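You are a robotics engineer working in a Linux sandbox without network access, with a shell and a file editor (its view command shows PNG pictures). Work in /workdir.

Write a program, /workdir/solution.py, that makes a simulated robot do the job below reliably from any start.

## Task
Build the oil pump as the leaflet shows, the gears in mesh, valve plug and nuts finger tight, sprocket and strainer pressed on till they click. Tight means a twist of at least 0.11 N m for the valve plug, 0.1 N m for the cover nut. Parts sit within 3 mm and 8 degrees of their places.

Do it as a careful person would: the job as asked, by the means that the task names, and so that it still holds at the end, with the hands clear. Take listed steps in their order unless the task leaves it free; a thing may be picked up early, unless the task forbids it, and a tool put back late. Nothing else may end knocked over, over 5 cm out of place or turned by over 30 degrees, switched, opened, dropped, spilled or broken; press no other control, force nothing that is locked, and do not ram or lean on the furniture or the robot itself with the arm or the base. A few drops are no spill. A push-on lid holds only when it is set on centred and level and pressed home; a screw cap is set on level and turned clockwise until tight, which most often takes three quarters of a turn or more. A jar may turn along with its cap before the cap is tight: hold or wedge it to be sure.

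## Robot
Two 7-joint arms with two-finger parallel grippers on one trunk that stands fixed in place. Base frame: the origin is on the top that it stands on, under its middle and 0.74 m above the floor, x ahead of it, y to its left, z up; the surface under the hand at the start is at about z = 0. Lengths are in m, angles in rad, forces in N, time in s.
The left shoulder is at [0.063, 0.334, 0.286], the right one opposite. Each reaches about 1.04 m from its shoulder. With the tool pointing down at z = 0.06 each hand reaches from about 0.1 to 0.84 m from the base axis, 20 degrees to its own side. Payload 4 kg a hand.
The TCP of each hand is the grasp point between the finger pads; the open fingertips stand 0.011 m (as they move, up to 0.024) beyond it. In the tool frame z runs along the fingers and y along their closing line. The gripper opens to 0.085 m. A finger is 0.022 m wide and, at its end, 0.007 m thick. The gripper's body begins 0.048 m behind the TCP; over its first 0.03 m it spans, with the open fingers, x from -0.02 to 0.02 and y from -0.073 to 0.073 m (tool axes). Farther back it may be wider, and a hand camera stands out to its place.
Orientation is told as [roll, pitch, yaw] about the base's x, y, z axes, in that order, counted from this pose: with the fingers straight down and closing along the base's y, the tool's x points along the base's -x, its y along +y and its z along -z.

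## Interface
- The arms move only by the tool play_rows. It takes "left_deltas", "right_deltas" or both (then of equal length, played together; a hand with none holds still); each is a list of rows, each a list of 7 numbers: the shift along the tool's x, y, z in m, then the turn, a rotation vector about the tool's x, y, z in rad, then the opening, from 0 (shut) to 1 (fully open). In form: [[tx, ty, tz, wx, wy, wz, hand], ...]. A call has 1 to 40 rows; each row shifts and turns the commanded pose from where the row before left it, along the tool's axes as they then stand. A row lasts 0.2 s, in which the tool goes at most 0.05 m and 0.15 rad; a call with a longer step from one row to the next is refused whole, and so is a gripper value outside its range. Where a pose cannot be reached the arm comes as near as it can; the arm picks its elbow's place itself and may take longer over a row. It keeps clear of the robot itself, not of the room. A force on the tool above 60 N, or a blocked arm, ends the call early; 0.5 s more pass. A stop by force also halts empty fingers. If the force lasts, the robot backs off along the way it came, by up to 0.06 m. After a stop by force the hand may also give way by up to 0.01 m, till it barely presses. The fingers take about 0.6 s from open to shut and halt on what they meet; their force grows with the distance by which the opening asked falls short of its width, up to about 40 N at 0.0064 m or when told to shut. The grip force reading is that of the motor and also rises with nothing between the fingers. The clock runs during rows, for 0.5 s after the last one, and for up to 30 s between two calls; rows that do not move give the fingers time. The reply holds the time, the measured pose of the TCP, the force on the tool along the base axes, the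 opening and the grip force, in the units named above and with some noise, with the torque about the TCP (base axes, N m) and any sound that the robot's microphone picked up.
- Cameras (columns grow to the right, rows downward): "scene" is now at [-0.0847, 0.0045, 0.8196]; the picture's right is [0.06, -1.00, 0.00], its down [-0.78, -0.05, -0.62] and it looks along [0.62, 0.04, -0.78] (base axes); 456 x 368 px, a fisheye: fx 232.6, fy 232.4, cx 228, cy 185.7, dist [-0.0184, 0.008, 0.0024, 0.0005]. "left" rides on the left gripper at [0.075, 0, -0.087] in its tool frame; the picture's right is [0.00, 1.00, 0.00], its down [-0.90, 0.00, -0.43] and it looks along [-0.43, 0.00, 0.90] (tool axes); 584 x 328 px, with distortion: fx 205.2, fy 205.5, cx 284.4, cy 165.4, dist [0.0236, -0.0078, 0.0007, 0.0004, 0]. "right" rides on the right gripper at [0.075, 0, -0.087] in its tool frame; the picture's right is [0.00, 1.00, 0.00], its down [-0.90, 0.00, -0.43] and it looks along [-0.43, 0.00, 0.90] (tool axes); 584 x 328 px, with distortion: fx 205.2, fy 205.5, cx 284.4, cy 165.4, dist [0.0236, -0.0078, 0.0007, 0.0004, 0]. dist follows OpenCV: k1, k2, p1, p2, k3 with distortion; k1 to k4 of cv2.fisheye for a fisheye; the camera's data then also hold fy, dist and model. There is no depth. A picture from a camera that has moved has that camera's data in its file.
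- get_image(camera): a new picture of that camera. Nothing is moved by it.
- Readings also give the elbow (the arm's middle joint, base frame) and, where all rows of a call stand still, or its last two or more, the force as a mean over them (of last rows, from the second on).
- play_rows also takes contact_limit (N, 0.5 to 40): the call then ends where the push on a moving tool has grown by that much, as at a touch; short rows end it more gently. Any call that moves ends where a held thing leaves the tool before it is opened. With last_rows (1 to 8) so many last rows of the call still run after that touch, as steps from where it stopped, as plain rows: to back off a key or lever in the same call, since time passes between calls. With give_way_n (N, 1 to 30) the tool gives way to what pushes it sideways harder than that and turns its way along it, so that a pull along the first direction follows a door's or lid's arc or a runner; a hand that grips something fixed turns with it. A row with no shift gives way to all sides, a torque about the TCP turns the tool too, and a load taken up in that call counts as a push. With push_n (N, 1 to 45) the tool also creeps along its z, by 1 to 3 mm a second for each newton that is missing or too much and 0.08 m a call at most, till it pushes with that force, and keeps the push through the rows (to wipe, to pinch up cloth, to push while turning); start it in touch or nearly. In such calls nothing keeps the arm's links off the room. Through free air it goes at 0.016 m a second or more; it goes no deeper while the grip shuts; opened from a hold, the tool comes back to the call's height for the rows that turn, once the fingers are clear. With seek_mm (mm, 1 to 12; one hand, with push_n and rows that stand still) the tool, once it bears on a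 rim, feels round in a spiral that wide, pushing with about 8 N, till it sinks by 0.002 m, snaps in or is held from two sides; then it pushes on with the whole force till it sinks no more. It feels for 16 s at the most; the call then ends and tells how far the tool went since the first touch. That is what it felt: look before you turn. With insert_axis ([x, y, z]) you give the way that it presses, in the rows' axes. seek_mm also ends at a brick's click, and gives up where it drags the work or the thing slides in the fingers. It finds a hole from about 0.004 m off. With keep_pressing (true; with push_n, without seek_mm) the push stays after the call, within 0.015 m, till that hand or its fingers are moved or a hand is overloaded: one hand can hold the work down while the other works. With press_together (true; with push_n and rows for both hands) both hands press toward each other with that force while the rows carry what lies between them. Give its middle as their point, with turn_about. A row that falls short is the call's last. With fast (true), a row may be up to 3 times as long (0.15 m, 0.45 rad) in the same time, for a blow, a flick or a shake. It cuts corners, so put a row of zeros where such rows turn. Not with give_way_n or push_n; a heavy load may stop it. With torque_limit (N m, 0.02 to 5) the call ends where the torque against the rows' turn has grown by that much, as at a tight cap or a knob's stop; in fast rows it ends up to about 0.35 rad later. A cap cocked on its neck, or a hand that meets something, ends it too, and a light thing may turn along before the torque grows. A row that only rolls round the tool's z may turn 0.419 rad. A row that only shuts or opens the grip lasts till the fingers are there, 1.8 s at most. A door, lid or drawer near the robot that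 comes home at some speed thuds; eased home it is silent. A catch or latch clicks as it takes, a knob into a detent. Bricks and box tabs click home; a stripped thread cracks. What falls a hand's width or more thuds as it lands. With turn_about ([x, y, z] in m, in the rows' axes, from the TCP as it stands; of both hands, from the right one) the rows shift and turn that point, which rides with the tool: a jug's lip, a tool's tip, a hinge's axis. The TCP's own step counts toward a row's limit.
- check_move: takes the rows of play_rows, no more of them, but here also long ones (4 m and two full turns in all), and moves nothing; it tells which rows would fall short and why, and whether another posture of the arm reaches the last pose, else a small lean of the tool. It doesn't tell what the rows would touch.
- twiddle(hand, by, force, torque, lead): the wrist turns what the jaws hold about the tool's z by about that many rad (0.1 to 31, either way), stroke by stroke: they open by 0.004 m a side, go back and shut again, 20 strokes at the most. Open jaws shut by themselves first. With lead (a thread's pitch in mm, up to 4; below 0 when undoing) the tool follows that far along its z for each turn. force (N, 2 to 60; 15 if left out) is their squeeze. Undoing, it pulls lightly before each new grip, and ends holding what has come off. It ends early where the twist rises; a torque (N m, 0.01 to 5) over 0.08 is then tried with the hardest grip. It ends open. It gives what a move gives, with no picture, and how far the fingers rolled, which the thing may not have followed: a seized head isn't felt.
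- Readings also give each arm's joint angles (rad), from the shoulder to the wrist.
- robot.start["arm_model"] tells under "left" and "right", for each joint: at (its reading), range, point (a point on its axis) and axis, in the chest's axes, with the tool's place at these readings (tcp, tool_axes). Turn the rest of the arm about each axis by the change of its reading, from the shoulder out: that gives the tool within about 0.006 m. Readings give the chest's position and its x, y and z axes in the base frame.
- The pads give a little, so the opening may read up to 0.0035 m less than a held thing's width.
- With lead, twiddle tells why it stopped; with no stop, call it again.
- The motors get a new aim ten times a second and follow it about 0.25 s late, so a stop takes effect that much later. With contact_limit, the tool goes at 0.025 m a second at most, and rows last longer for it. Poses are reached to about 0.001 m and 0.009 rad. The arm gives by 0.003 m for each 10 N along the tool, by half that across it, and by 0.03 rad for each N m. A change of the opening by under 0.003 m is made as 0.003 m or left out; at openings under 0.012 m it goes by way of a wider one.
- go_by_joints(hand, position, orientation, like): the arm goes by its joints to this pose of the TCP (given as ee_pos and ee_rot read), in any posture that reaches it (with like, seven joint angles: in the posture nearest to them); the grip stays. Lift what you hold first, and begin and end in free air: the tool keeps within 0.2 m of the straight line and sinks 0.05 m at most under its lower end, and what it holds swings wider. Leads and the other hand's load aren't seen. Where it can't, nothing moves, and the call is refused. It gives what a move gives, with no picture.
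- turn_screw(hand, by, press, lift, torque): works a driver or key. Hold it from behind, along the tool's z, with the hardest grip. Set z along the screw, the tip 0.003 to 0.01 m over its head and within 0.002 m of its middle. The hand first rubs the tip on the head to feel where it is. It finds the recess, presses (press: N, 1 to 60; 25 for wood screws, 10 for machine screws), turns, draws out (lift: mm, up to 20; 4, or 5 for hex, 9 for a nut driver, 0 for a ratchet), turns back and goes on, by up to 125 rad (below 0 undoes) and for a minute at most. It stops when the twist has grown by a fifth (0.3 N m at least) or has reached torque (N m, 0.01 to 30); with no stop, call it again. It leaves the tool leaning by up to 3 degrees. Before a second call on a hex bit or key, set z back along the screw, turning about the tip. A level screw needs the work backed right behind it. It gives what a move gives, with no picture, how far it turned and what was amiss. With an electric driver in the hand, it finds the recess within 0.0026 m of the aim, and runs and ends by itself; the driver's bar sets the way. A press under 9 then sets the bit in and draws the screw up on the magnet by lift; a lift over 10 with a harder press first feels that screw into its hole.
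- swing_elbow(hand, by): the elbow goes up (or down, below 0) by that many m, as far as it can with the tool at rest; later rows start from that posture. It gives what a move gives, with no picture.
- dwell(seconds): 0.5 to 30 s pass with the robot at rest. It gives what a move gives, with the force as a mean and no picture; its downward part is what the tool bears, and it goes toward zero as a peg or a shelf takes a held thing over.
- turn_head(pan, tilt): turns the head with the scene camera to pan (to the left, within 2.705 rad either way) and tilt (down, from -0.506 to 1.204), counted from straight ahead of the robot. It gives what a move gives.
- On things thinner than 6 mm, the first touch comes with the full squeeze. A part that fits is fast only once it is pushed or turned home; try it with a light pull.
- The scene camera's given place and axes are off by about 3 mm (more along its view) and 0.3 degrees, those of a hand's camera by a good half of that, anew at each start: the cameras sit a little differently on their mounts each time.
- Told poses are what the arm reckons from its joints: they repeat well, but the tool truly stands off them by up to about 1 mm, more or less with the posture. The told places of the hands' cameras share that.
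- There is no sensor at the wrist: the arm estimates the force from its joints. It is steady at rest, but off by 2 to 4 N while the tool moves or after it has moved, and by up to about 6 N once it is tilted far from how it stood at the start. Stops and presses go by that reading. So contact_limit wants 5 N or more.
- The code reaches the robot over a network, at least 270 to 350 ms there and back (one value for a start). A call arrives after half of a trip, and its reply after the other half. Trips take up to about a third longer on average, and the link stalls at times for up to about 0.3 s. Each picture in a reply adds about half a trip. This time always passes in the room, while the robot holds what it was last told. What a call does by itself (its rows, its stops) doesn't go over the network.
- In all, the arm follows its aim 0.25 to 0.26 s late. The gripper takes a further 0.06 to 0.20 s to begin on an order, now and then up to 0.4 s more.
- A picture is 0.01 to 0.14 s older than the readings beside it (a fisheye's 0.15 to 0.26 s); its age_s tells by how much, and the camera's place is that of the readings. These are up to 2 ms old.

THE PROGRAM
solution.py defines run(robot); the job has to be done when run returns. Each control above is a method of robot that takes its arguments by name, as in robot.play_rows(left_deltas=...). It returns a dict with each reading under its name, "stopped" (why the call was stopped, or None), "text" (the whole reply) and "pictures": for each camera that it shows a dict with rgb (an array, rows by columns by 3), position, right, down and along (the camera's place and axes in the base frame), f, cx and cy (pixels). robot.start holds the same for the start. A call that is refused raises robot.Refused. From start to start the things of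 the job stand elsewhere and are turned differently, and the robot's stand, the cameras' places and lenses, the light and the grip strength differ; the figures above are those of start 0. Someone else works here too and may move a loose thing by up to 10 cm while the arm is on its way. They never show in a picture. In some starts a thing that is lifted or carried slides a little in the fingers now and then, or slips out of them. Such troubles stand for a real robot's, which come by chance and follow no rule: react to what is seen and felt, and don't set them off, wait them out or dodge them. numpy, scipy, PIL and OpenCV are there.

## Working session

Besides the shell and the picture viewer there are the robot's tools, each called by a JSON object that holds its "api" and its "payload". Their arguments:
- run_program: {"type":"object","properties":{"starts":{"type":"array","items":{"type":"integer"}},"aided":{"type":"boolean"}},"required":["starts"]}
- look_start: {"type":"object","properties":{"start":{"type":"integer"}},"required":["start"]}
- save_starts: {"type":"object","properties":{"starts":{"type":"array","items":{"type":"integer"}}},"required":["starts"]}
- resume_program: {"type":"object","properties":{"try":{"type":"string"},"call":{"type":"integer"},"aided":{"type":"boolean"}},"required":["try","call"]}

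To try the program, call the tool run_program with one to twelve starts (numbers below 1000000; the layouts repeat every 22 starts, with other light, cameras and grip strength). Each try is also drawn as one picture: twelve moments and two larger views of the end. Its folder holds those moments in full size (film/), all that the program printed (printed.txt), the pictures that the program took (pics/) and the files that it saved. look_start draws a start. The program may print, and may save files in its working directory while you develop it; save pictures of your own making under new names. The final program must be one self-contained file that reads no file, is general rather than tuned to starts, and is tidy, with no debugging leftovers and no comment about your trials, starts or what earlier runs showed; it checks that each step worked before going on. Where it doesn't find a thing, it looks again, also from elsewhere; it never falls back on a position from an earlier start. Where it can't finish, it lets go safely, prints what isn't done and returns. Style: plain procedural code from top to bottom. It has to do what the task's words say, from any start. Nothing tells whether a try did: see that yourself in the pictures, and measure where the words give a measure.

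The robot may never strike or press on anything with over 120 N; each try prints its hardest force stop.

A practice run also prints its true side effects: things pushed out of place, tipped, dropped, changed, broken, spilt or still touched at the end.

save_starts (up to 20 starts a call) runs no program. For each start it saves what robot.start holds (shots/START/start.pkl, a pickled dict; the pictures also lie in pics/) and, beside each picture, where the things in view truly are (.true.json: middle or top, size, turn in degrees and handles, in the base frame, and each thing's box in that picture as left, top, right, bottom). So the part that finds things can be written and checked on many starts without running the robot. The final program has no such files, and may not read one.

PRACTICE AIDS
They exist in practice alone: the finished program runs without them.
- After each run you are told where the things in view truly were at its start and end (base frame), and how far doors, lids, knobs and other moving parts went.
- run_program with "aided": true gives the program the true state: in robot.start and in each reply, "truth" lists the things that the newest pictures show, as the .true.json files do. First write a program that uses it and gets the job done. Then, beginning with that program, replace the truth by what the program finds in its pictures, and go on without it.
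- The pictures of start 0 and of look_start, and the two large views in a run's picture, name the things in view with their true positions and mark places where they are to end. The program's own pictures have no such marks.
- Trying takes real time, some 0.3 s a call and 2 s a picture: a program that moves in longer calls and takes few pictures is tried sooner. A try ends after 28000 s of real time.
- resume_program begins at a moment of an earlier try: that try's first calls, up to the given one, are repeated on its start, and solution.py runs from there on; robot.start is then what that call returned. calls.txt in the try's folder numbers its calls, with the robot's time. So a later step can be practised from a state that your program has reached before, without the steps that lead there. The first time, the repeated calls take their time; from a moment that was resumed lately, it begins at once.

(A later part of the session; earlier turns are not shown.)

```bash
cd /workdir; cat src/60_build.py
```

```text
# ---------------------------------------------------------------- handling parts

def grasp(thing, plan, views):
    """Takes a thing by the planned grip and lifts it, after a last look to see that it still lies there."""
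    hand, model, thing['pose'] = plan['hand'], model_of(thing['kind']), plan['pose']
    set_gap(hand, plan['gap'])
    travel(hand, thing['pose'] @ plan['grip'] @ shift(-0.045 * UP))
    view = picture(hand)
    hide_behind(views + [view], others_than(thing))
    moved, score = fit_poses(model, [view], thing['pose'][None], (3, 2, 1.5, 1), 400, FLAT)
    if thing['doubts'] < 2 and (score[0] < 0.4 * min(thing['score'], 0.5) or np.linalg.norm(spot(moved[0], model['middle']) - middle_of(thing)) > 0.003):
        thing['doubts'] += 1
        raise Setback(f"the {thing['kind']} is no longer where it was seen")
    axes = np.c_[np.zeros((3, 3)), thing['pose'][:3, :3].T]
    free = [*np.eye(6)[:2]] + [np.eye(6)[2], *axes[:2]] * (abs(thing['pose'][2, 2]) < 0.9995).item() + [axes[2]] * (not plan['round'])
    thing['pose'] = fit_poses(model, views + [view], thing['pose'][None], (1.5, 1.5, 1, 1), 400, free)[0][0]
    tool = thing['pose'] @ plan['grip']
    tool[2, 3] += max(0.001 - room_to_bench(tool, gripper_boxes(plan['width'], plan['gap']))[0], 0)
    glide(hand, tool @ shift(-0.03 * UP))
    glide(hand, tool, contact_limit=7)
    if np.linalg.norm((tool - tool_of(hand))[:3, 3]) > 0.0025:
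        bot['failures'][hand].append(tool)
        raise Setback(f"the fingers met something beside the {thing['kind']}")
    if thing['kind'] == 'gasket' and lowest(hand, tool) < 0.005:
        rise(hand, -0.0005 - lowest(hand, tool), pace=0.001, contact_limit=5)
    width = set_gap(hand, plan['width'] - 0.002 if thing['kind'] == 'gasket' else 0)
    if abs(width - plan['width']) > 0.0015 + 0.02 * plan['width'] or width < bot['opening'][hand] * FULL_GAP + 0.001:
        set_gap(hand, plan['gap'])
        bot['failures'][hand].append(tool)
        raise Setback(f"the fingers didn't close on the {thing['kind']} as planned")
    miss = inverse(tool_of(hand)) @ thing['pose'] @ plan['grip']
    thing.update(in_hand=shift(miss[:3, 3] * [1, 0, 1]) @ about_y(turn_of(miss)[1]) @ inverse(plan['grip']), width=width, doubts=0)
    note_grip(thing, picture(hand))
    bot['held'][hand] = thing
    rise(hand, 0.04, pace=0.012)


def note_grip(thing, view):
    """Notes how a part shows in the fingers before it is lifted. One picture tells nothing along its line of sight."""
    model, tool = model_of(thing['kind']), view['tool']
    pose = tool @ thing['in_hand']
    across, still = tool[:3, 1], np.zeros(3)
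    athwart = unit(np.cross(across, spot(pose, model['middle']) - view['eye']))
    free = [np.r_[across, still], np.r_[athwart, still]] + [np.r_[still, pose[:3, 2]]] * (model['fold'] in (1, 2, 9))
    hide_behind([view], others_than(thing))
    poses, scores = fit_poses(model, [view], pose[None], (2, 1.5, 1, 1, 0.7), 300, free)
    change, share = inverse(pose) @ poses[0], np.interp(scores[0], (0.2, 0.5), (0, 0.6))
    thing.update(shown=inverse(tool) @ poses[0], in_hand=thing['in_hand'] @ shift(share * change[:3, 3]) @ turned(share * turn_of(change)))
    return scores[0]


def has_slid(thing, view):
    """Whether a held part has sunk or swung between the pads; brings its place in the hand up to date."""
    model, tool = model_of(thing['kind']), view['tool']
    pose = tool @ thing['shown']
    across, pads = tool[:3, 1], spot(tool, (fingertip(thing['width']) - 0.005) * UP)
    fall = unit(across * across[2] - UP)
    sinks, swings = (grid.reshape(-1, 1) for grid in np.meshgrid([0, 0.002, 0.004, 0.007, 0.01], [0, 0.1, -0.1, 0.2, -0.2, 0.35, -0.35]))
    guesses = shift(pads + sinks * fall) @ turned(swings * across) @ shift(-pads) @ pose
    free = [np.r_[fall, 0, 0, 0], np.r_[np.cross(across, spot(pose, model['middle']) - pads), across]]
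    hide_behind([view], [])
    poses, scores = fit_poses(model, [view], guesses, (2, 1.5, 1, 1, 0.7), 300, free)
    unmoved = fit_poses(model, [view], pose[None], (0.7,), 300, [np.r_[across, 0, 0, 0]])[1][0]
    moves = inverse(tool) @ poses @ inverse(thing['shown'])
    sunk, swung = np.linalg.norm(spot(poses @ inverse(pose), pads) - pads, axis=1), np.linalg.norm(turn_of(moves), axis=1)
    k = (scores * (1 - 20 * sunk - 0.5 * swung)).argmax()
    slid = scores[k] > max(1.3 * unmoved, unmoved + 0.1) and (sunk[k] > 0.0012 or swung[k] > 0.05)
    bot['slide'] = (unmoved, scores[k], sunk[k], swung[k])
    if slid:
        thing.update(in_hand=moves[k] @ thing['in_hand'], shown=moves[k] @ thing['shown'])
    return slid


def let_go(hand, thing):
    thing['pose'] = tool_of(hand) @ thing['in_hand']
    bot['held'][hand] = None
    set_gap(hand, thing['width'] + 0.007)
    rise(hand, 0.04)


def set_down(hand):
    """Leaves what a hand holds on a free place on the mat, upright if it can."""
    thing = bot['held'][hand]
    rise(hand, max(0.1 - lowest(hand, tool_of(hand)), 0))
    has_slid(thing, picture(hand))
    places = free_spots(thing)
    poses = (plan_set_down(hand, thing, thing['in_hand'], thing['width'], places, on_side)[0] for on_side in (False, True))
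    tool = next((pose @ inverse(thing['in_hand']) for pose in poses if pose is not None), None)
    if tool is None:
        tools = shift(places + (tool_of(hand)[2, 3] - lowest(hand, tool_of(hand)) + 0.002) * UP)[:, None] @ about_z(every(20)) @ turned(turn_of(tool_of(hand)))
        tool = tools.reshape(-1, 4, 4)[price(hand, tools.reshape(-1, 4, 4), 0.01).argmin()]
    travel(hand, shift(0.012 * UP) @ tool)
    glide(hand, shift(-0.0005 * UP) @ tool, contact_limit=5)
    let_go(hand, thing)
    thing['pose'] = rested(thing['kind'], thing['pose'], others_than(thing))


def nearest_loose(kind, place):
    return min(loose(kind), key=lambda thing: np.linalg.norm(middle_of(thing) - place))


def close_look(thing, hand):
    """Finds a part anew from close by; gives it and the pictures."""
    place = middle_of(thing)
    views = inspect(place, hand, target=thing)
    found = nearest_loose(thing['kind'], place) if loose(thing['kind']) else None
    if found is None or np.linalg.norm(middle_of(found) - place) > 0.04:
        raise Setback(f"the {thing['kind']} isn't where it was")
    return found, views


def drag(thing, plan):
    hand, tool = plan['hand'], plan['tool']
    set_gap(hand, plan['gap'])
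    travel(hand, tool @ shift(-0.045 * UP))
    glide(hand, shift(0.003 * UP) @ tool, contact_limit=7)
    rise(hand, -0.006, pace=0.002, contact_limit=5)
    glide(hand, shift(plan['way']) @ commanded(hand), pace=0.003, **pushing(hand, 6))
    glide(hand, commanded(hand) @ shift(-0.04 * UP))
    thing['pose'] = shift(plan['way']) @ thing['pose']


def move_aside(thing, views=None, depth=0):
    """Moves a part to a free place. Where no grip reaches it, moves a part that is in the way, or drags it into the open."""
    if views is None:
        thing, views = close_look(thing, None)
    other = load_on(thing) if depth < 3 else None
    plan = None if other else plan_shift(thing)
    if plan:
        grasp(thing, plan, views)
        return set_down(plan['hand'])
    other = other or next((near for near in neighbours_of(thing) if plan_shift(thing, near)), None)
    plan = None if other and depth < 3 else plan_drag(thing)
    if plan:
        return drag(thing, plan)
    other = other or next(iter(neighbours_of(thing)), None)
    if other is None or depth > 3:
        raise Setback(f"no grip on the {thing['kind']} was found")
    return move_aside(other, depth=depth + 1)


def fetch(kind, goals):
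    """Gets a part of this kind into a hand, in a grip that can bring it to one of the goals; gives the hand."""
    for _ in range(8):
        if not loose(kind):
            hunt(kind)
        plans = [(thing, plan_direct(thing, goals)) for thing in loose(kind)]
        thing, plan = min(plans, key=lambda option: option[1]['cost'] if option[1] else 99)
        thing, views = close_look(thing, plan and plan['hand'])
        plan = None if load_on(thing) else plan_direct(thing, goals)
        if plan:
            grasp(thing, plan, views)
            return plan['hand']
        move_aside(thing, views)
    raise Stuck(f"the {kind} can't be brought into a grip that reaches the pump")


# ---------------------------------------------------------------- fitting parts

# The leaflet's steps (mm): the part, its foot's place in the pump's frame, and these heights over that place:
# where it first meets the pump, where it is known to have gone in, and where the hand stops.
STEPS = [('spindle', (AXLE, 0, 16.5), 12, 7, 1.5), ('idler gear', (AXLE, 0, 28.5), 33, 18, 11.5), ('drive gear', (-AXLE, 0, 17), 24, 7, 0.5),
         ('piston', (VALVE, 0, 15), 52, 48, 43), ('spring', (VALVE, 0, 33.5), 33.5, 29, 23.5), ('plug', (VALVE, 0, 58.5), 8.5, 6.8, 1),
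         ('gasket', (0, 0, 52.5), 18, 10, 4), ('cover', (0, 0, 54), 36.5, 4.5, 0)]
STEPS += [('nut', (*STUDS[k], 63.3), 7.2, 8.5, 2) for k in (0, 3, 1, 2)]
STEPS += [('sprocket', (-AXLE, 0, 74.5), 16, 9, 1), ('strainer', (INLET, 0, 28.5), 12.5, 7, 0)]
CLICKING = ('sprocket', 'strainer')
WIGGLES = {'drive gear': 0.35, 'gasket': 0.03, 'cover': 0.03}


def seats_for(kind, place):
    """A part's possible poses in the pump's frame; the drive gear's teeth have to fall between the idler's."""
    spins = {'cover': every(360), 'gasket': every(180), 'drive gear': every(40)}.get(kind, every(15))
    if kind == 'drive gear':
        idler = inverse(of_kind('pump')[0]['pose']) @ of_kind('idler gear')[0]['pose']
        spins = spins - np.arctan2(idler[1, 0], idler[0, 0])
    return shift(np.array(place) / 1000) @ about_z(spins)


def aim(hand, seats, entry, stop):
    """Holds the part just over the pump and gives its seat as one picture of both shows it."""
    thing, pump = bot['held'][hand], of_kind('pump')[0]
    tools = pump['pose'] @ seats @ inverse(thing['in_hand'])
    ends = shift(stop * UP) @ tools
    costs = price(hand, ends, release_room(ends, thing['width'], points_of(others_than(thing), ends[0, :3, 3], 0.2, 0.025)).clip(0.0006))
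    if costs.min() == np.inf:
        raise Setback(f"the {thing['kind']} can't be brought to its place as it is held")
    travel(hand, shift((entry + 0.012) * UP) @ tools[costs.argmin()])
    view = picture(hand)
    if has_slid(thing, view) and thing['kind'] in LEADS:
        raise Setback(f"the {thing['kind']} has slid in the fingers")
    thing['pose'] = view['tool'] @ thing['in_hand']
    hide_behind([view], others_than(pump))
    return fit_poses(model_of('pump'), [view], pump['pose'][None], (2, 1.5, 1, 1, 0.7, 0.7), 1200, FLAT)[0][0] @ seats[costs.argmin()]


def height_over(hand, thing, seat):
    return (inverse(seat) @ tool_of(hand) @ thing['in_hand'])[2, 3]


def pushing(hand, force):
    """Options for rows that keep pushing straight down."""
    down = -tool_of(hand)[2, :3]
    return dict(push_n=force) if down[2] > 0.998 else dict(push_n=force, insert_axis=down.tolist())


def feel_in(hand, thing, seat):
    """Helps a part that bears on a rim or on teeth: turns it to and fro, then feels around for the hole."""
    start, turn = height_over(hand, thing, seat), WIGGLES.get(thing['kind'], 0)
    pivot = seat @ shift([-AXLE / 1000 if thing['kind'] == 'cover' else 0, 0, 0])
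    for angle in (turn, -turn, -turn, turn) if turn else ():
        glide(hand, pivot @ about_z(angle) @ inverse(pivot) @ commanded(hand), pace=turn / 40, **pushing(hand, 5))
        if height_over(hand, thing, seat) < start - 0.002:
            return
    stay(hand, 3, seek_mm=4, **pushing(hand, 8))


def insert(hand, seats, entry, enough, stop):
    """Lowers the held part into or onto its seat, which it gives."""
    thing = bot['held'][hand]
    for _ in range(3):
        seat = aim(hand, seats, entry, stop)
        tool = seat @ inverse(thing['in_hand'])
        glide(hand, shift((entry + 0.007) * UP) @ tool)
        glide(hand, shift(stop * UP) @ tool, contact_limit=7)
        for _ in range(2):
            height = height_over(hand, thing, seat)
            if height > enough:
                feel_in(hand, thing, seat)
                if height_over(hand, thing, seat) > height - 0.0015:
                    break
                rise(hand, min(stop - height_over(hand, thing, seat), 0), contact_limit=7)
        if height_over(hand, thing, seat) < enough:
            return seat
        rise(hand, entry + 0.012 - height_over(hand, thing, seat))
    raise Setback(f"the {thing['kind']} doesn't go in")


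def screw_tight(hand, thing, seat):
    """Turns a nut or the plug down until two twists in a row end at the torque; tells whether they did."""
    lead, height, stops = LEADS[thing['kind']], height_over(hand, thing, seat), 0
    bot['held'][hand] = None
    for _ in range(7):
        bot['asked'][hand] = None
        reply = ask('twiddle', hand=hand, by=3 if stops else 31, force=15, torque=0.2, lead=lead)
        bot['opening'][hand] = min(float(reading(hand, 'finger_gap')) / FULL_GAP, 1)
        stops = stops + 1 if 'torque asked' in (reply['stopped'] or '') else 0
        if stops == 2 or reading(hand, 'finger_gap') < thing['width']:
            break
        height = max(height - lead / 1000 * reply['fingers rolled'] / (2 * np.pi), 0)
        if abs(height_over(hand, thing, seat) - height) > 0.0015:
            rise(hand, height - height_over(hand, thing, seat), contact_limit=6)
    let_go(hand, thing)
    return stops == 2


def screw_on(thing, seat):
    """Takes hold again of a nut or the plug that sits on its thread, and tightens it."""
    style = grip_styles(thing['kind'], (0,))[0]
    tools = thing['pose'] @ style['grips']
    room = release_room(tools, style['width'], points_of(others_than(thing), seat[:3, 3], 0.2, 0.025)).clip(0.0006)
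    hand = min(HANDS, key=lambda name: price(name, tools, room).min() + 0.5 * bot['parked'][name])
    k = price(hand, tools, room).argmin()
    set_gap(hand, style['width'] + 0.01)
    travel(hand, shift(0.015 * UP) @ tools[k])
    glide(hand, tools[k], contact_limit=6)
    thing.update(in_hand=inverse(style['grips'][k]), width=style['width'])
    return screw_tight(hand, thing, seat)


def heard_click():
    return any(sound in bot['reply']['text'].partition('heard')[2] for sound in ('snap', 'click'))


def press_home(hand, thing):
    """Pushes the held part down, harder and harder, until it clicks."""
    clicked = heard_click()
    for force in (15, 30, 45, 45):
        if not clicked:
            stay(hand, 8, **pushing(hand, force))
            clicked = heard_click()
    rise(hand, max(float(reading(hand, 'wrist_force')[2]), 0) * 0.00025)
    let_go(hand, thing)
    return clicked


def press_on(point, force):
    """Presses down on a point with the shut fingertips; tells whether something clicked."""
    tools = shift(point + fingertip(0) * UP) @ about_z(every(30)) @ DOWNWARD
    room = room_at(shift(0.004 * UP) @ tools, 0, 0, points_of(others_than(), point, 0.2, point[2] + 0.002)).clip(0.0006)
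    hand = min(HANDS, key=lambda name: price(name, tools, room).min() + 0.5 * bot['parked'][name])
    set_gap(hand, 0)
    travel(hand, shift(0.015 * UP) @ tools[price(hand, tools, room).argmin()])
    rise(hand, -0.03, contact_limit=6)
    stay(hand, 8, push_n=min(force, 45))
    clicked = heard_click()
    for _ in range(5):
        if not clicked and reading(hand, 'wrist_force')[2] < force - 4:
            rise(hand, -0.0045 if bot['reply']['stopped'] else -0.001)
            clicked = heard_click()
    rise(hand, 0.05)
    return clicked


def shows_in_valve(thing, hand):
    """How much of the top of the piston or the spring shows in its own colour, looking straight down the valve's bore."""
    model, pump = model_of(thing['kind']), of_kind('pump')[0]
    points = carry(thing['pose'], model['skin'][model['skin'][:, 2] > model['height'] - 0.006])
    for view in look(spot(pump['pose'], [VALVE / 1000, 0, 0.067]), hand, 0.055, [CAMERA[:2, 3] * -1], [0]):
        clear = in_sight(model_of('pump'), carry(inverse(pump['pose']), points), spot(inverse(pump['pose']), view['eye']))
        row, column, _ = pixel_of(view, project(view, points[clear])[0])
        return (colours_of(thing['kind'])[view['labels'][row, column]] > 0).sum() / (clear.sum() + 20)
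    return 0


def height_in_pump(thing, seat, hand):
    """Looks at a part that has been let go and tells how far over its seat it stands; None if it isn't seen there."""
    model = model_of(thing['kind'])
    thing['pose'] = seat
    if thing['kind'] in ('piston', 'spring'):
        return 0 if shows_in_valve(thing, hand) > 0.1 else None
    views = look(spot(seat, model['height'] * UP), hand, distance=0.075)
    hide_behind(views, others_than(thing))
    spins = np.arange(0, 2 * np.pi / model['fold'], 0.15) if 2 < model['fold'] < 48 else np.zeros(1)
    guesses = (shift(np.outer([0, 0.003, 0.006, 0.01, 0.015, 0.021, 0.028], UP))[:, None] @ seat @ about_z(spins)).reshape(-1, 4, 4)
    poses, scores = fit_poses(model, views, guesses, (2, 1.5, 1, 1), 300, np.eye(6)[[0, 1, 2, 5]])
    offsets = (poses - seat)[:, :3, 3]
    scores *= (np.linalg.norm(offsets[:, :2], axis=1) < 0.003) * (offsets[:, 2] > -0.004)
    thing.update(pose=poses[scores.argmax()], score=scores.max())
    seen = scores.max() * min(1, 0.3 + colour_share(thing['kind'], thing['pose'], views)) > 0.17
    return offsets[scores.argmax(), 2] if seen else None


def fit_part(kind, place, entry, enough, stop):
    """One try at one of the leaflet's steps."""
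    seats = seats_for(kind, place)
    hand = fetch(kind, shift(stop * UP) @ of_kind('pump')[0]['pose'] @ seats)
    thing = bot['held'][hand]
    seat = insert(hand, seats, entry, enough, stop)
    if kind in LEADS:
        stay(hand, 5, push_n=6)
        fast = screw_tight(hand, thing, seat)
    elif kind in CLICKING:
        fast = press_home(hand, thing)
    else:
        let_go(hand, thing)
        fast = True
    for tries_left in (3, 2, 1, 0):
        height = height_in_pump(thing, seat, hand)
        if height is None:
            thing.update(pose=None, last=seat[:3, 3] * [1, 1, 0])
            inspect(seat[:3, 3])
            raise Setback(f"the {kind} didn't stay in its place")
        if fast and height < 0.0025:
            thing['fixed'] = True
            return
        if tries_left and kind in LEADS:
            fast = screw_on(thing, seat)
        elif tries_left:
            clicked = press_on(spot(thing['pose'], model_of(kind)['height'] * UP), 56 if kind in CLICKING else 8)
            fast = fast or clicked
    raise Setback(f"the {kind} isn't home")


def free_hands():
    """After a setback: puts down what is held and lifts the hands off the bench."""
    for hand in HANDS:
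        if bot['held'][hand]:
            set_down(hand)
        elif lowest(hand, tool_of(hand)) < 0.08:
            glide(hand, commanded(hand) @ shift(-0.03 * UP))


def keep_trying(step, tries, *arguments):
    for _ in range(tries):
        try:
            free_hands()
            return step(*arguments)
        except (Setback, bot['robot'].Refused) as setback:
            print(f'Trying again: {setback}.')
    raise Stuck('it went wrong too often')


def withdraw():
    for hand in sorted(HANDS, key=bot['parked'].get):
        park(hand)


def run(robot):
    bot.update(robot=robot, reply=robot.start, mat=np.float32([85, 112, 84]), mount={hand: np.zeros(6) for hand in HANDS},
               held=dict.fromkeys(HANDS), asked=dict.fromkeys(HANDS), parked=dict.fromkeys(HANDS, False), failures={hand: [] for hand in HANDS}, bias={hand: [] for hand in HANDS},
               opening={hand: min(1.0, robot.start[f'{hand}_finger_gap'] / FULL_GAP) for hand in HANDS})
    things[:] = [dict(kind='column', pose=shift(foot), fixed=True) for foot in ([0, 0, 0], [0.06, 0.332, 0], [0.06, -0.332, 0])]
    for kind in ['pump', 'leaflet', 'gear block', 'valve block', 'rest', 'rest'] + [step[0] for step in STEPS]:
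        things.append(dict(kind=kind, pose=None, fixed=kind in ('pump', 'leaflet'), doubts=0))
    done = 0
    try:
        bench['low'], bench['high'] = mat_corners(robot.start['pictures']['scene'])
        keep_trying(survey, 2)
        for kind, place, *heights in STEPS:
            keep_trying(fit_part, 10, kind, place, *np.array(heights) / 1000)
            print(f'The {kind} is in place.')
            done += 1
    except Stuck as reason:
        print(f"Stopped: {reason}. Not done: {', '.join(step[0] for step in STEPS[done:])}.")
    try:
        keep_trying(withdraw, 3)
    except Stuck as reason:
        print(f"The arms couldn't be put away: {reason}.")
```

```bash
cd /workdir; cat src/40_motion.py src/45_look.py
```

```text
# ---------------------------------------------------------------- room to move

def points_of(others, near, radius, over=0.0):
    """Surface points of these things, within radius of a place and over a height."""
    points = np.concatenate([carry(other['pose'], model_of(other['kind'])['hull']) for other in others])
    return np.r_[points[(np.linalg.norm(points[:, :2] - near[:2], axis=1) < radius) & (points[:, 2] > over)], [[0, 0, -1]]]


def room_to_points(tools, boxes, points):
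    """For each tool pose, the gap between the gripper's boxes and the nearest of the points."""
    room = np.empty(len(tools))
    points = np.float32(points.T)
    for k, back in enumerate(np.float32(inverse(tools))):
        x, y, z = back[:3, :3] @ points + back[:3, 3:]
        close = (z < 0.045) & (np.abs(y) < 0.11) & (np.abs(x) < np.where(z < -0.06, 0.12, 0.04))
        local = np.stack([x[close], np.abs(y[close]), z[close]])
        room[k] = np.maximum(boxes[:, 0, :, None] - local, local - boxes[:, 1, :, None]).max(1).min(initial=0.02)
    return room


def room_to_bench(tools, boxes):
    """For each tool pose, the gripper's height over the mat and its gap to the walls behind and left of the mat."""
    corners = box_corners(boxes).reshape(-1, 3)
    corners = carry(tools, np.r_[corners, corners * [1, -1, 1]])
    return corners[..., 2].min(-1), (bench['high'] - 0.02 - corners[..., :2]).min((-1, -2))


def room_at(tools, narrow, wide, points):
    """For each tool pose, the room around the gripper as it opens from narrow to wide."""
    boxes = gripper_boxes(narrow, wide)
    height, wall = room_to_bench(tools, boxes)
    room = np.minimum(4 * (height - 0.0007), wall)
    room[room > 0] = np.minimum(room[room > 0], room_to_points(tools[room > 0], boxes, points))
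    return room


def link_room(hand, angles):
    """The gap between an arm's links and the walls or the head's post."""
    elbow, wrist, tool = arm_at(hand, angles)
    wall = np.minimum(bench['high'] - 0.07 - elbow[..., :2], bench['high'] - 0.065 - wrist[..., :2]).min(-1)
    links = np.concatenate([np.linspace(a, b, 6) for a, b in ((SHOULDERS[hand], elbow), (elbow, wrist), (wrist, spot(tool, [0, 0, -0.1])))])
    return np.minimum(wall, np.linalg.norm(links[..., :2], axis=-1).min(0) - 0.115)


def arm_spare(hand, tools):
    """Joint angles for these tool poses, and how far the arm is from its limits and from the room (below 0: no go)."""
    angles, spare = joints_for(hand, tools)
    return angles, np.minimum(spare, 5 * link_room(hand, angles))


def price(hand, tools, room):
    """What it costs an arm to work at these tool poses with so much room; endless where it can't."""
    angles, spare = arm_spare(hand, tools)
    spare = np.minimum(spare, arm_spare(hand, shift(np.maximum(0.15 - tools[:, 2, 3], 0)[:, None] * UP) @ tools)[1])
    swing = 0 if bot['parked'][hand] else np.abs(angles - reading(hand, 'joint angles')).max(-1)
    cost = 0.0015 / np.maximum(room, 1e-4) + 0.03 / np.maximum(spare, 1e-3) + 0.1 * swing + 0.05 * angles[..., 6] ** 2
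    for failed in bot['failures'][hand]:
        cost += 1.0 * ((np.linalg.norm(tools[:, :3, 3] - failed[:3, 3], axis=1) < 0.05) & (np.abs(tools - failed).max((1, 2)) < 0.3))
    return np.where((spare > 0.01) & (room > 0.0005), cost, np.inf)


# ---------------------------------------------------------------- moves

def ask(control, **arguments):
    """Calls one of the robot's controls, and notices when a held part has left the fingers."""
    bot['reply'] = getattr(bot['robot'], control)(**arguments)
    for hand, thing in bot['held'].items():
        if thing and reading(hand, 'finger_gap') < bot['opening'][hand] * FULL_GAP + 0.001:
            bot['held'][hand] = None
            thing.update(pose=None, last=tool_of(hand)[:3, 3] * [1, 1, 0])
            raise Setback(f"the {thing['kind']} slipped out of the fingers")
    return bot['reply']


def reading(hand, name):
    return np.array(bot['reply'][f'{hand}_{name}'], float)


def tool_of(hand):
    return shift(reading(hand, 'ee_pos')) @ turned(Rotation.from_euler('xyz', reading(hand, 'ee_rot')).as_rotvec()) @ DOWNWARD


def picture(hand):
    """A view from a hand's camera, in the frame of the tool's readings, from which the camera's told place stands off a little."""
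    taken = bot['robot'].get_image(camera=hand)['pictures'][hand]
    bot['bias'][hand].append(taken['position'] - (tool_of(hand) @ CAMERA)[:3, 3])
    return prepare(taken, hand, float(reading(hand, 'finger_gap')))


def commanded(hand):
    """The pose from which the next rows will count: the last one asked for, if the tool got there."""
    asked, tool = bot['asked'][hand], tool_of(hand)
    return tool if asked is None or np.abs(asked - tool)[:3, 3].max() > 0.005 or np.abs(asked - tool).max() > 0.04 else asked


def follow(hand, path, **options):
    """Takes the tool from its commanded pose through a path of poses; tells whether it was stopped."""
    steps = inverse(np.r_[commanded(hand)[None], path[:-1]]) @ path
    rows = np.c_[steps[:, :3, 3], turn_of(steps), np.full(len(steps), bot['opening'][hand])].tolist()
    bot['asked'][hand] = None
    stopped = any(ask('play_rows', **{hand + '_deltas': rows[k:k + 40]}, **options)['stopped'] for k in range(0, len(rows), 40))
    if not stopped and 'push_n' not in options:
        bot['asked'][hand] = path[-1]
    return stopped


def stay(hand, rows, **options):
    return follow(hand, np.tile(commanded(hand), (rows, 1, 1)), **options)


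def straight_path(start, goal, pace):
    step = inverse(start) @ goal
    share = np.linspace(0, 1, 2 + int(max(np.linalg.norm(step[:3, 3]), np.linalg.norm(turn_of(step)) / 4) / pace))[1:, None]
    return start @ shift(share * step[:3, 3]) @ turned(share * turn_of(step))


def glide(hand, goal, pace=0.025, **options):
    return follow(hand, straight_path(commanded(hand), goal, pace), **options)


def rise(hand, height, **options):
    return glide(hand, shift(height * UP) @ commanded(hand), **options)


def set_gap(hand, gap):
    opening = float(np.clip(gap / FULL_GAP, 0, 1))
    if opening != bot['opening'][hand]:
        bot['opening'][hand] = opening
        stay(hand, 2)
    return float(reading(hand, 'finger_gap'))


def joint_path(start, goal):
    return np.linspace(start, goal, 2 + int(np.abs(goal - start).sum() / 0.1))


def by_joints(hand, goal):
    """Takes an arm to goal with its elbow up. Where the robot knows no way, rows lead the tool along the joints' straight one."""
    angles, asked = joints_for(hand, goal)[0], bot['asked'][hand]
    try:
        bot['asked'][hand] = None
        ask('go_by_joints', hand=hand, position=goal[:3, 3].tolist(), like=angles.tolist(),
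            orientation=Rotation.from_matrix((goal @ DOWNWARD)[:3, :3]).as_euler('xyz').tolist())
        bot['asked'][hand] = goal
    except bot['robot'].Refused:
        bot['asked'][hand] = asked
        path = np.r_[commanded(hand)[None], arm_at(hand, joint_path(reading(hand, 'joint angles'), angles))[2][1:-1], goal[None]]
        follow(hand, np.concatenate([straight_path(a, b, 0.035) for a, b in zip(path, path[1:])]))
    if np.linalg.norm(tool_of(hand)[:3, 3] - goal[:3, 3]) > 0.015 or np.abs(tool_of(hand) - goal).max() > 0.1:
        bot['failures'][hand].append(goal)
        raise Setback(f'the {hand} arm was stopped on its way')


def lowest(hand, tool):
    """Height of the lowest point of the gripper and of what it holds."""
    gap = float(reading(hand, 'finger_gap'))
    height = room_to_bench(tool, gripper_boxes(gap, gap))[0]
    held = bot['held'][hand]
    return height if held is None else min(height, carry(tool @ held['in_hand'], model_of(held['kind'])['hull'])[:, 2].min())


def path_room(hand, tools):
    """The least room that the gripper and what it holds have along these tool poses, over the low things."""
    boxes = gripper_boxes(0, FULL_GAP)
    points = points_of(others_than(bot['held'][hand]), tools[:, :3, 3].mean(0), np.ptp(tools[:, :2, 3], axis=0).sum() / 2 + 0.4, 0.06)
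    room = min(room_to_points(tools, boxes, points).min(), room_to_bench(tools, boxes)[1].min())
    return min(room, min(lowest(hand, tool) for tool in tools[::3]) - (0.08 if bot['held'][hand] else 0.065))


def route_room(hand, stops):
    """The least room that arm and gripper have when the joints go straight from one tool pose to the next."""
    angles = np.array([joints_for(hand, stop)[0] for stop in stops])
    angles[0] = reading(hand, 'joint angles')
    path = np.concatenate([joint_path(a, b) for a, b in zip(angles, angles[1:])])
    return min(path_room(hand, arm_at(hand, path)[2]), link_room(hand, path).min() + 0.015, 10 * arm_spare(hand, np.array(stops[1:]))[1].min())


def home_of(hand):
    """A tool pose in free air in front of the arm."""
    return shift([0.3, SIDES[hand] * 0.12, 0.33]) @ about_z(np.pi - SIDES[hand] * 0.7) @ DOWNWARD


def follow_route(hand, goal):
    """Lifts the tool and takes it by the joints to goal or straight over it, on the shortest route that has room."""
    routes = []
    for level in (0.102, 0.125, 0.16, 0.28):
        ends = [shift(max(0, level - lowest(hand, end)) * UP) @ end for end in (commanded(hand), goal)]
        routes += [ends, [ends[0], home_of(hand), ends[1]]]
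    route = next((stops for stops in sorted(routes, key=len) if route_room(hand, stops) > 0.012), None)
    route = route or max(routes, key=lambda stops: route_room(hand, stops))
    if route[0][2, 3] > tool_of(hand)[2, 3] + 0.003:
        glide(hand, route[0])
    for stop in route[1:]:
        by_joints(hand, stop)


def park(hand):
    """Puts an arm away, high over its own shoulder."""
    if not bot['parked'][hand]:
        goal = arm_at(hand, [0.35 if hand == 'left' else 0, 0.03, 0, 0.6, 0, 1.6, 0])[2]
        (follow_route if tool_of(hand)[2, 3] < 0.26 else by_joints)(hand, goal)
        bot['parked'][hand] = True


def travel(hand, goal):
    """Takes the tool to goal over the top of everything on the bench, while the other arm is put away."""
    park(HANDS[hand == 'left'])
    bot['parked'][hand] = False
    swing = np.abs(joints_for(hand, goal)[0] - reading(hand, 'joint angles')).max()
    distance = np.linalg.norm((goal - tool_of(hand))[:2, 3])
    if swing > 0.6 or (distance > 0.006 and path_room(hand, straight_path(tool_of(hand), goal, 0.015)) < 0.012):
        follow_route(hand, goal)
    if lowest(hand, goal) > 0.08:
        if np.linalg.norm((goal - tool_of(hand))[:3, 3]) > 0.003:
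            glide(hand, goal)
    elif glide(hand, goal, contact_limit=10) and np.linalg.norm((goal - tool_of(hand))[:3, 3]) > 0.004:
        bot['failures'][hand].append(goal)
        raise Setback('the hand met something on its way down')


# ---------------------------------------------------------------- looking around

def sweep(ahead):
    """Pictures from a row of places across the bench, so far ahead of the robot."""
    views = []
    for hand in sorted(HANDS, key=bot['parked'].get):
        for offset in np.linspace(0.45, -0.03, 6):
            goal = shift([ahead, (bench['low'][1] + bench['high'][1]) / 2 + SIDES[hand] * offset, 0.185]) @ about_z(SIDES[hand] * np.pi / 2) @ DOWNWARD
            if arm_spare(hand, goal)[1] > 0 and path_room(hand, goal[None]) > 0.01:
                set_gap(hand, FULL_GAP)
                travel(hand, goal)
                views.append(picture(hand))
    return views


def circle_pump(pump):
    """Pictures of the pump from each hand, turned three ways."""
    views = []
    for hand in sorted(HANDS, key=bot['parked'].get):
        way = pump['pose'][:3, 3] - SHOULDERS[hand]
        for turn in (-1.4, 0, 1.4):
            goal = shift(pump['pose'][:3, 3] + 0.145 * UP) @ about_z(np.arctan2(way[1], way[0]) + np.pi + turn) @ DOWNWARD
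            if arm_spare(hand, goal)[1] > 0 and path_room(hand, goal[None]) > 0.01:
                travel(hand, goal)
                views.append(picture(hand))
    return views


def survey():
    """Finds the bench and everything on it, and how the hands' cameras sit."""
    for hand in HANDS[::-1]:
        park(hand)
    ask('turn_head', pan=float(np.arctan2((bench['low'][1] + bench['high'][1]) / 2, 0.45)), tilt=1.0)
    ask('dwell', seconds=0.5)
    bench['low'], bench['high'] = mat_corners(bot['robot'].get_image(camera='scene')['pictures']['scene'])
    views = sweep(max(0.3, bench['low'][0] + 0.34))
    find_leaflet(of_kind('leaflet')[0], views)
    pump = of_kind('pump')[0]
    for ahead in (None, 0.22, 0.38):
        views += sweep(ahead) if ahead else []
        find(['pump'], views, bench['low'], bench['high'], enough=0.15)
        if pump['pose'] is not None:
            break
    else:
        raise Stuck("the pump's housing isn't in sight")
    views += circle_pump(pump)
    hide_behind(views, others_than(pump))
    near = views_on(views, pump['pose'][:3, 3], 12)
    for hand in HANDS:
        calibrate(hand, pump['pose'], [view for view in near if view['hand'] == hand])
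    for view in views:
        mount_camera(view)
    pump['pose'] = fit_poses(model_of('pump'), near, pump['pose'][None], (2, 1.5, 1, 1), 1200, FLAT)[0][0]
    find(SHAPES, views, bench['low'], bench['high'])


def look(place, hand=None, distance=0.095, stands=((-0.01, 0.075), (-0.01, -0.075), (-0.085, 0)), leans=(0, 0.5, -0.5)):
    """Pictures of a place from well-spread directions, by this hand if it can take them."""
    offsets = shift([[x, y, -distance] for x, y in stands])
    tools = (shift(place) @ about_z(every(30))[:, None, None] @ about_y(np.array(leans))[:, None] @ DOWNWARD @ offsets).reshape(-1, 4, 4)
    tools[:, 2, 3] += np.maximum(0.088 - room_to_bench(tools, gripper_boxes(FULL_GAP, FULL_GAP))[0], 0)
    tools = np.r_[tools, shift(0.04 * UP) @ tools]
    room = room_at(tools, 0, FULL_GAP, points_of(others_than(), place, 0.45, 0.06)) - 0.01
    rays = (tools @ CAMERA)[:, :3, 3] - place
    extra = 8 * np.linalg.norm(rays, axis=1) + 4 * (1 + tools[:, 2, 2])
    for other in of_kind('pump', 'column'):
        model = model_of(other['kind'])
        extra += 2 * filled(model, model['core'], carry(inverse(other['pose']), place + np.linspace(0.06, 1, 60)[:, None, None] * rays)).any(0)
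    hand = min(HANDS, key=lambda name: np.sort(price(name, tools, room) + extra)[len(tools) // 40] + 0.4 * bot['parked'][name] - 0.8 * (name == hand))
    views = []
    for _ in stands:
        costs = price(hand, tools, room) + extra
        if not bot['parked'][hand]:
            costs += 0.25 * np.abs(joints_for(hand, tools)[0] - reading(hand, 'joint angles')).max(1)
        k = costs.argmin()
        if costs[k] == np.inf:
            break
        travel(hand, tools[k])
        set_gap(hand, FULL_GAP)
        views.append(picture(hand))
        extra += 5 * np.maximum(0.6 - np.linalg.norm(unit(rays) - unit(rays[k]), axis=1), 0)
    return views


def inspect(place, hand=None, distance=0.095, target=None):
    """Takes a close look at a place and brings the poses of the loose things around it up to date."""
    views = look(place, hand, distance)
    guesses = []
    for thing in others_than():
        if not thing['fixed'] and np.linalg.norm(middle_of(thing)[:2] - place[:2]) < 0.07 + model_of(thing['kind'])['size'] / 2:
            hide_behind(views, others_than(thing))
            near = views_on(views, middle_of(thing), 3)
            if len(near) > 1 or (near and thing is target):
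                guesses.append((thing, judge(thing['kind'], thing['pose'][None], near, others_than(thing))))
    for thing, guess in guesses:
        if thing is target or guess['score'] < 0.55 * min(thing['score'], 0.5):
            thing.update(pose=None, last=middle_of(thing) * [1, 1, 0])
        elif thing['kind'] in HOLDS and guess['score'] > thing['score']:
            thing.update(guess)
    reach = distance + 0.02
    find(SHAPES, views, place[:2] - reach, place[:2] + reach, [guess for thing, guess in guesses if thing['pose'] is None])
    return views


def loose(kind):
    return [thing for thing in of_kind(kind) if not thing['fixed'] and thing['pose'] is not None]


def hunt(kind):
    """Searches for a missing part: around where it last was, then all over the bench, then close to what could hide it."""
    for thing in of_kind(kind):
        if thing['pose'] is None and thing.get('last') is not None:
            inspect(np.r_[np.clip(thing.pop('last')[:2], bench['low'] + 0.1, bench['high'] - 0.1), 0.0], distance=0.17)
            if loose(kind):
                return
    for ahead in (max(0.3, bench['low'][0] + 0.34), 0.2, bench['low'][0] + 0.48):
        find(SHAPES, sweep(ahead), bench['low'], bench['high'])
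        if loose(kind):
            return
    places = [spot(of_kind('pump')[0]['pose'], [x, y, 0.01]) for x in (-0.08, 0.08) for y in (-0.05, 0.05)]
    places += [thing['pose'][:3, 3] + [x, y, 0] for thing in of_kind('column') for x, y in ((-0.02, 0.09), (-0.02, -0.09))]
    for place in places + [middle_of(thing) for thing in others_than() if not thing['fixed'] and model_of(thing['kind'])['size'] > 0.1]:
        if np.all((place[:2] > bench['low']) & (place[:2] < bench['high'])):
            inspect(place)
        if loose(kind):
            return
    raise Stuck(f"the {kind} can't be found")
```

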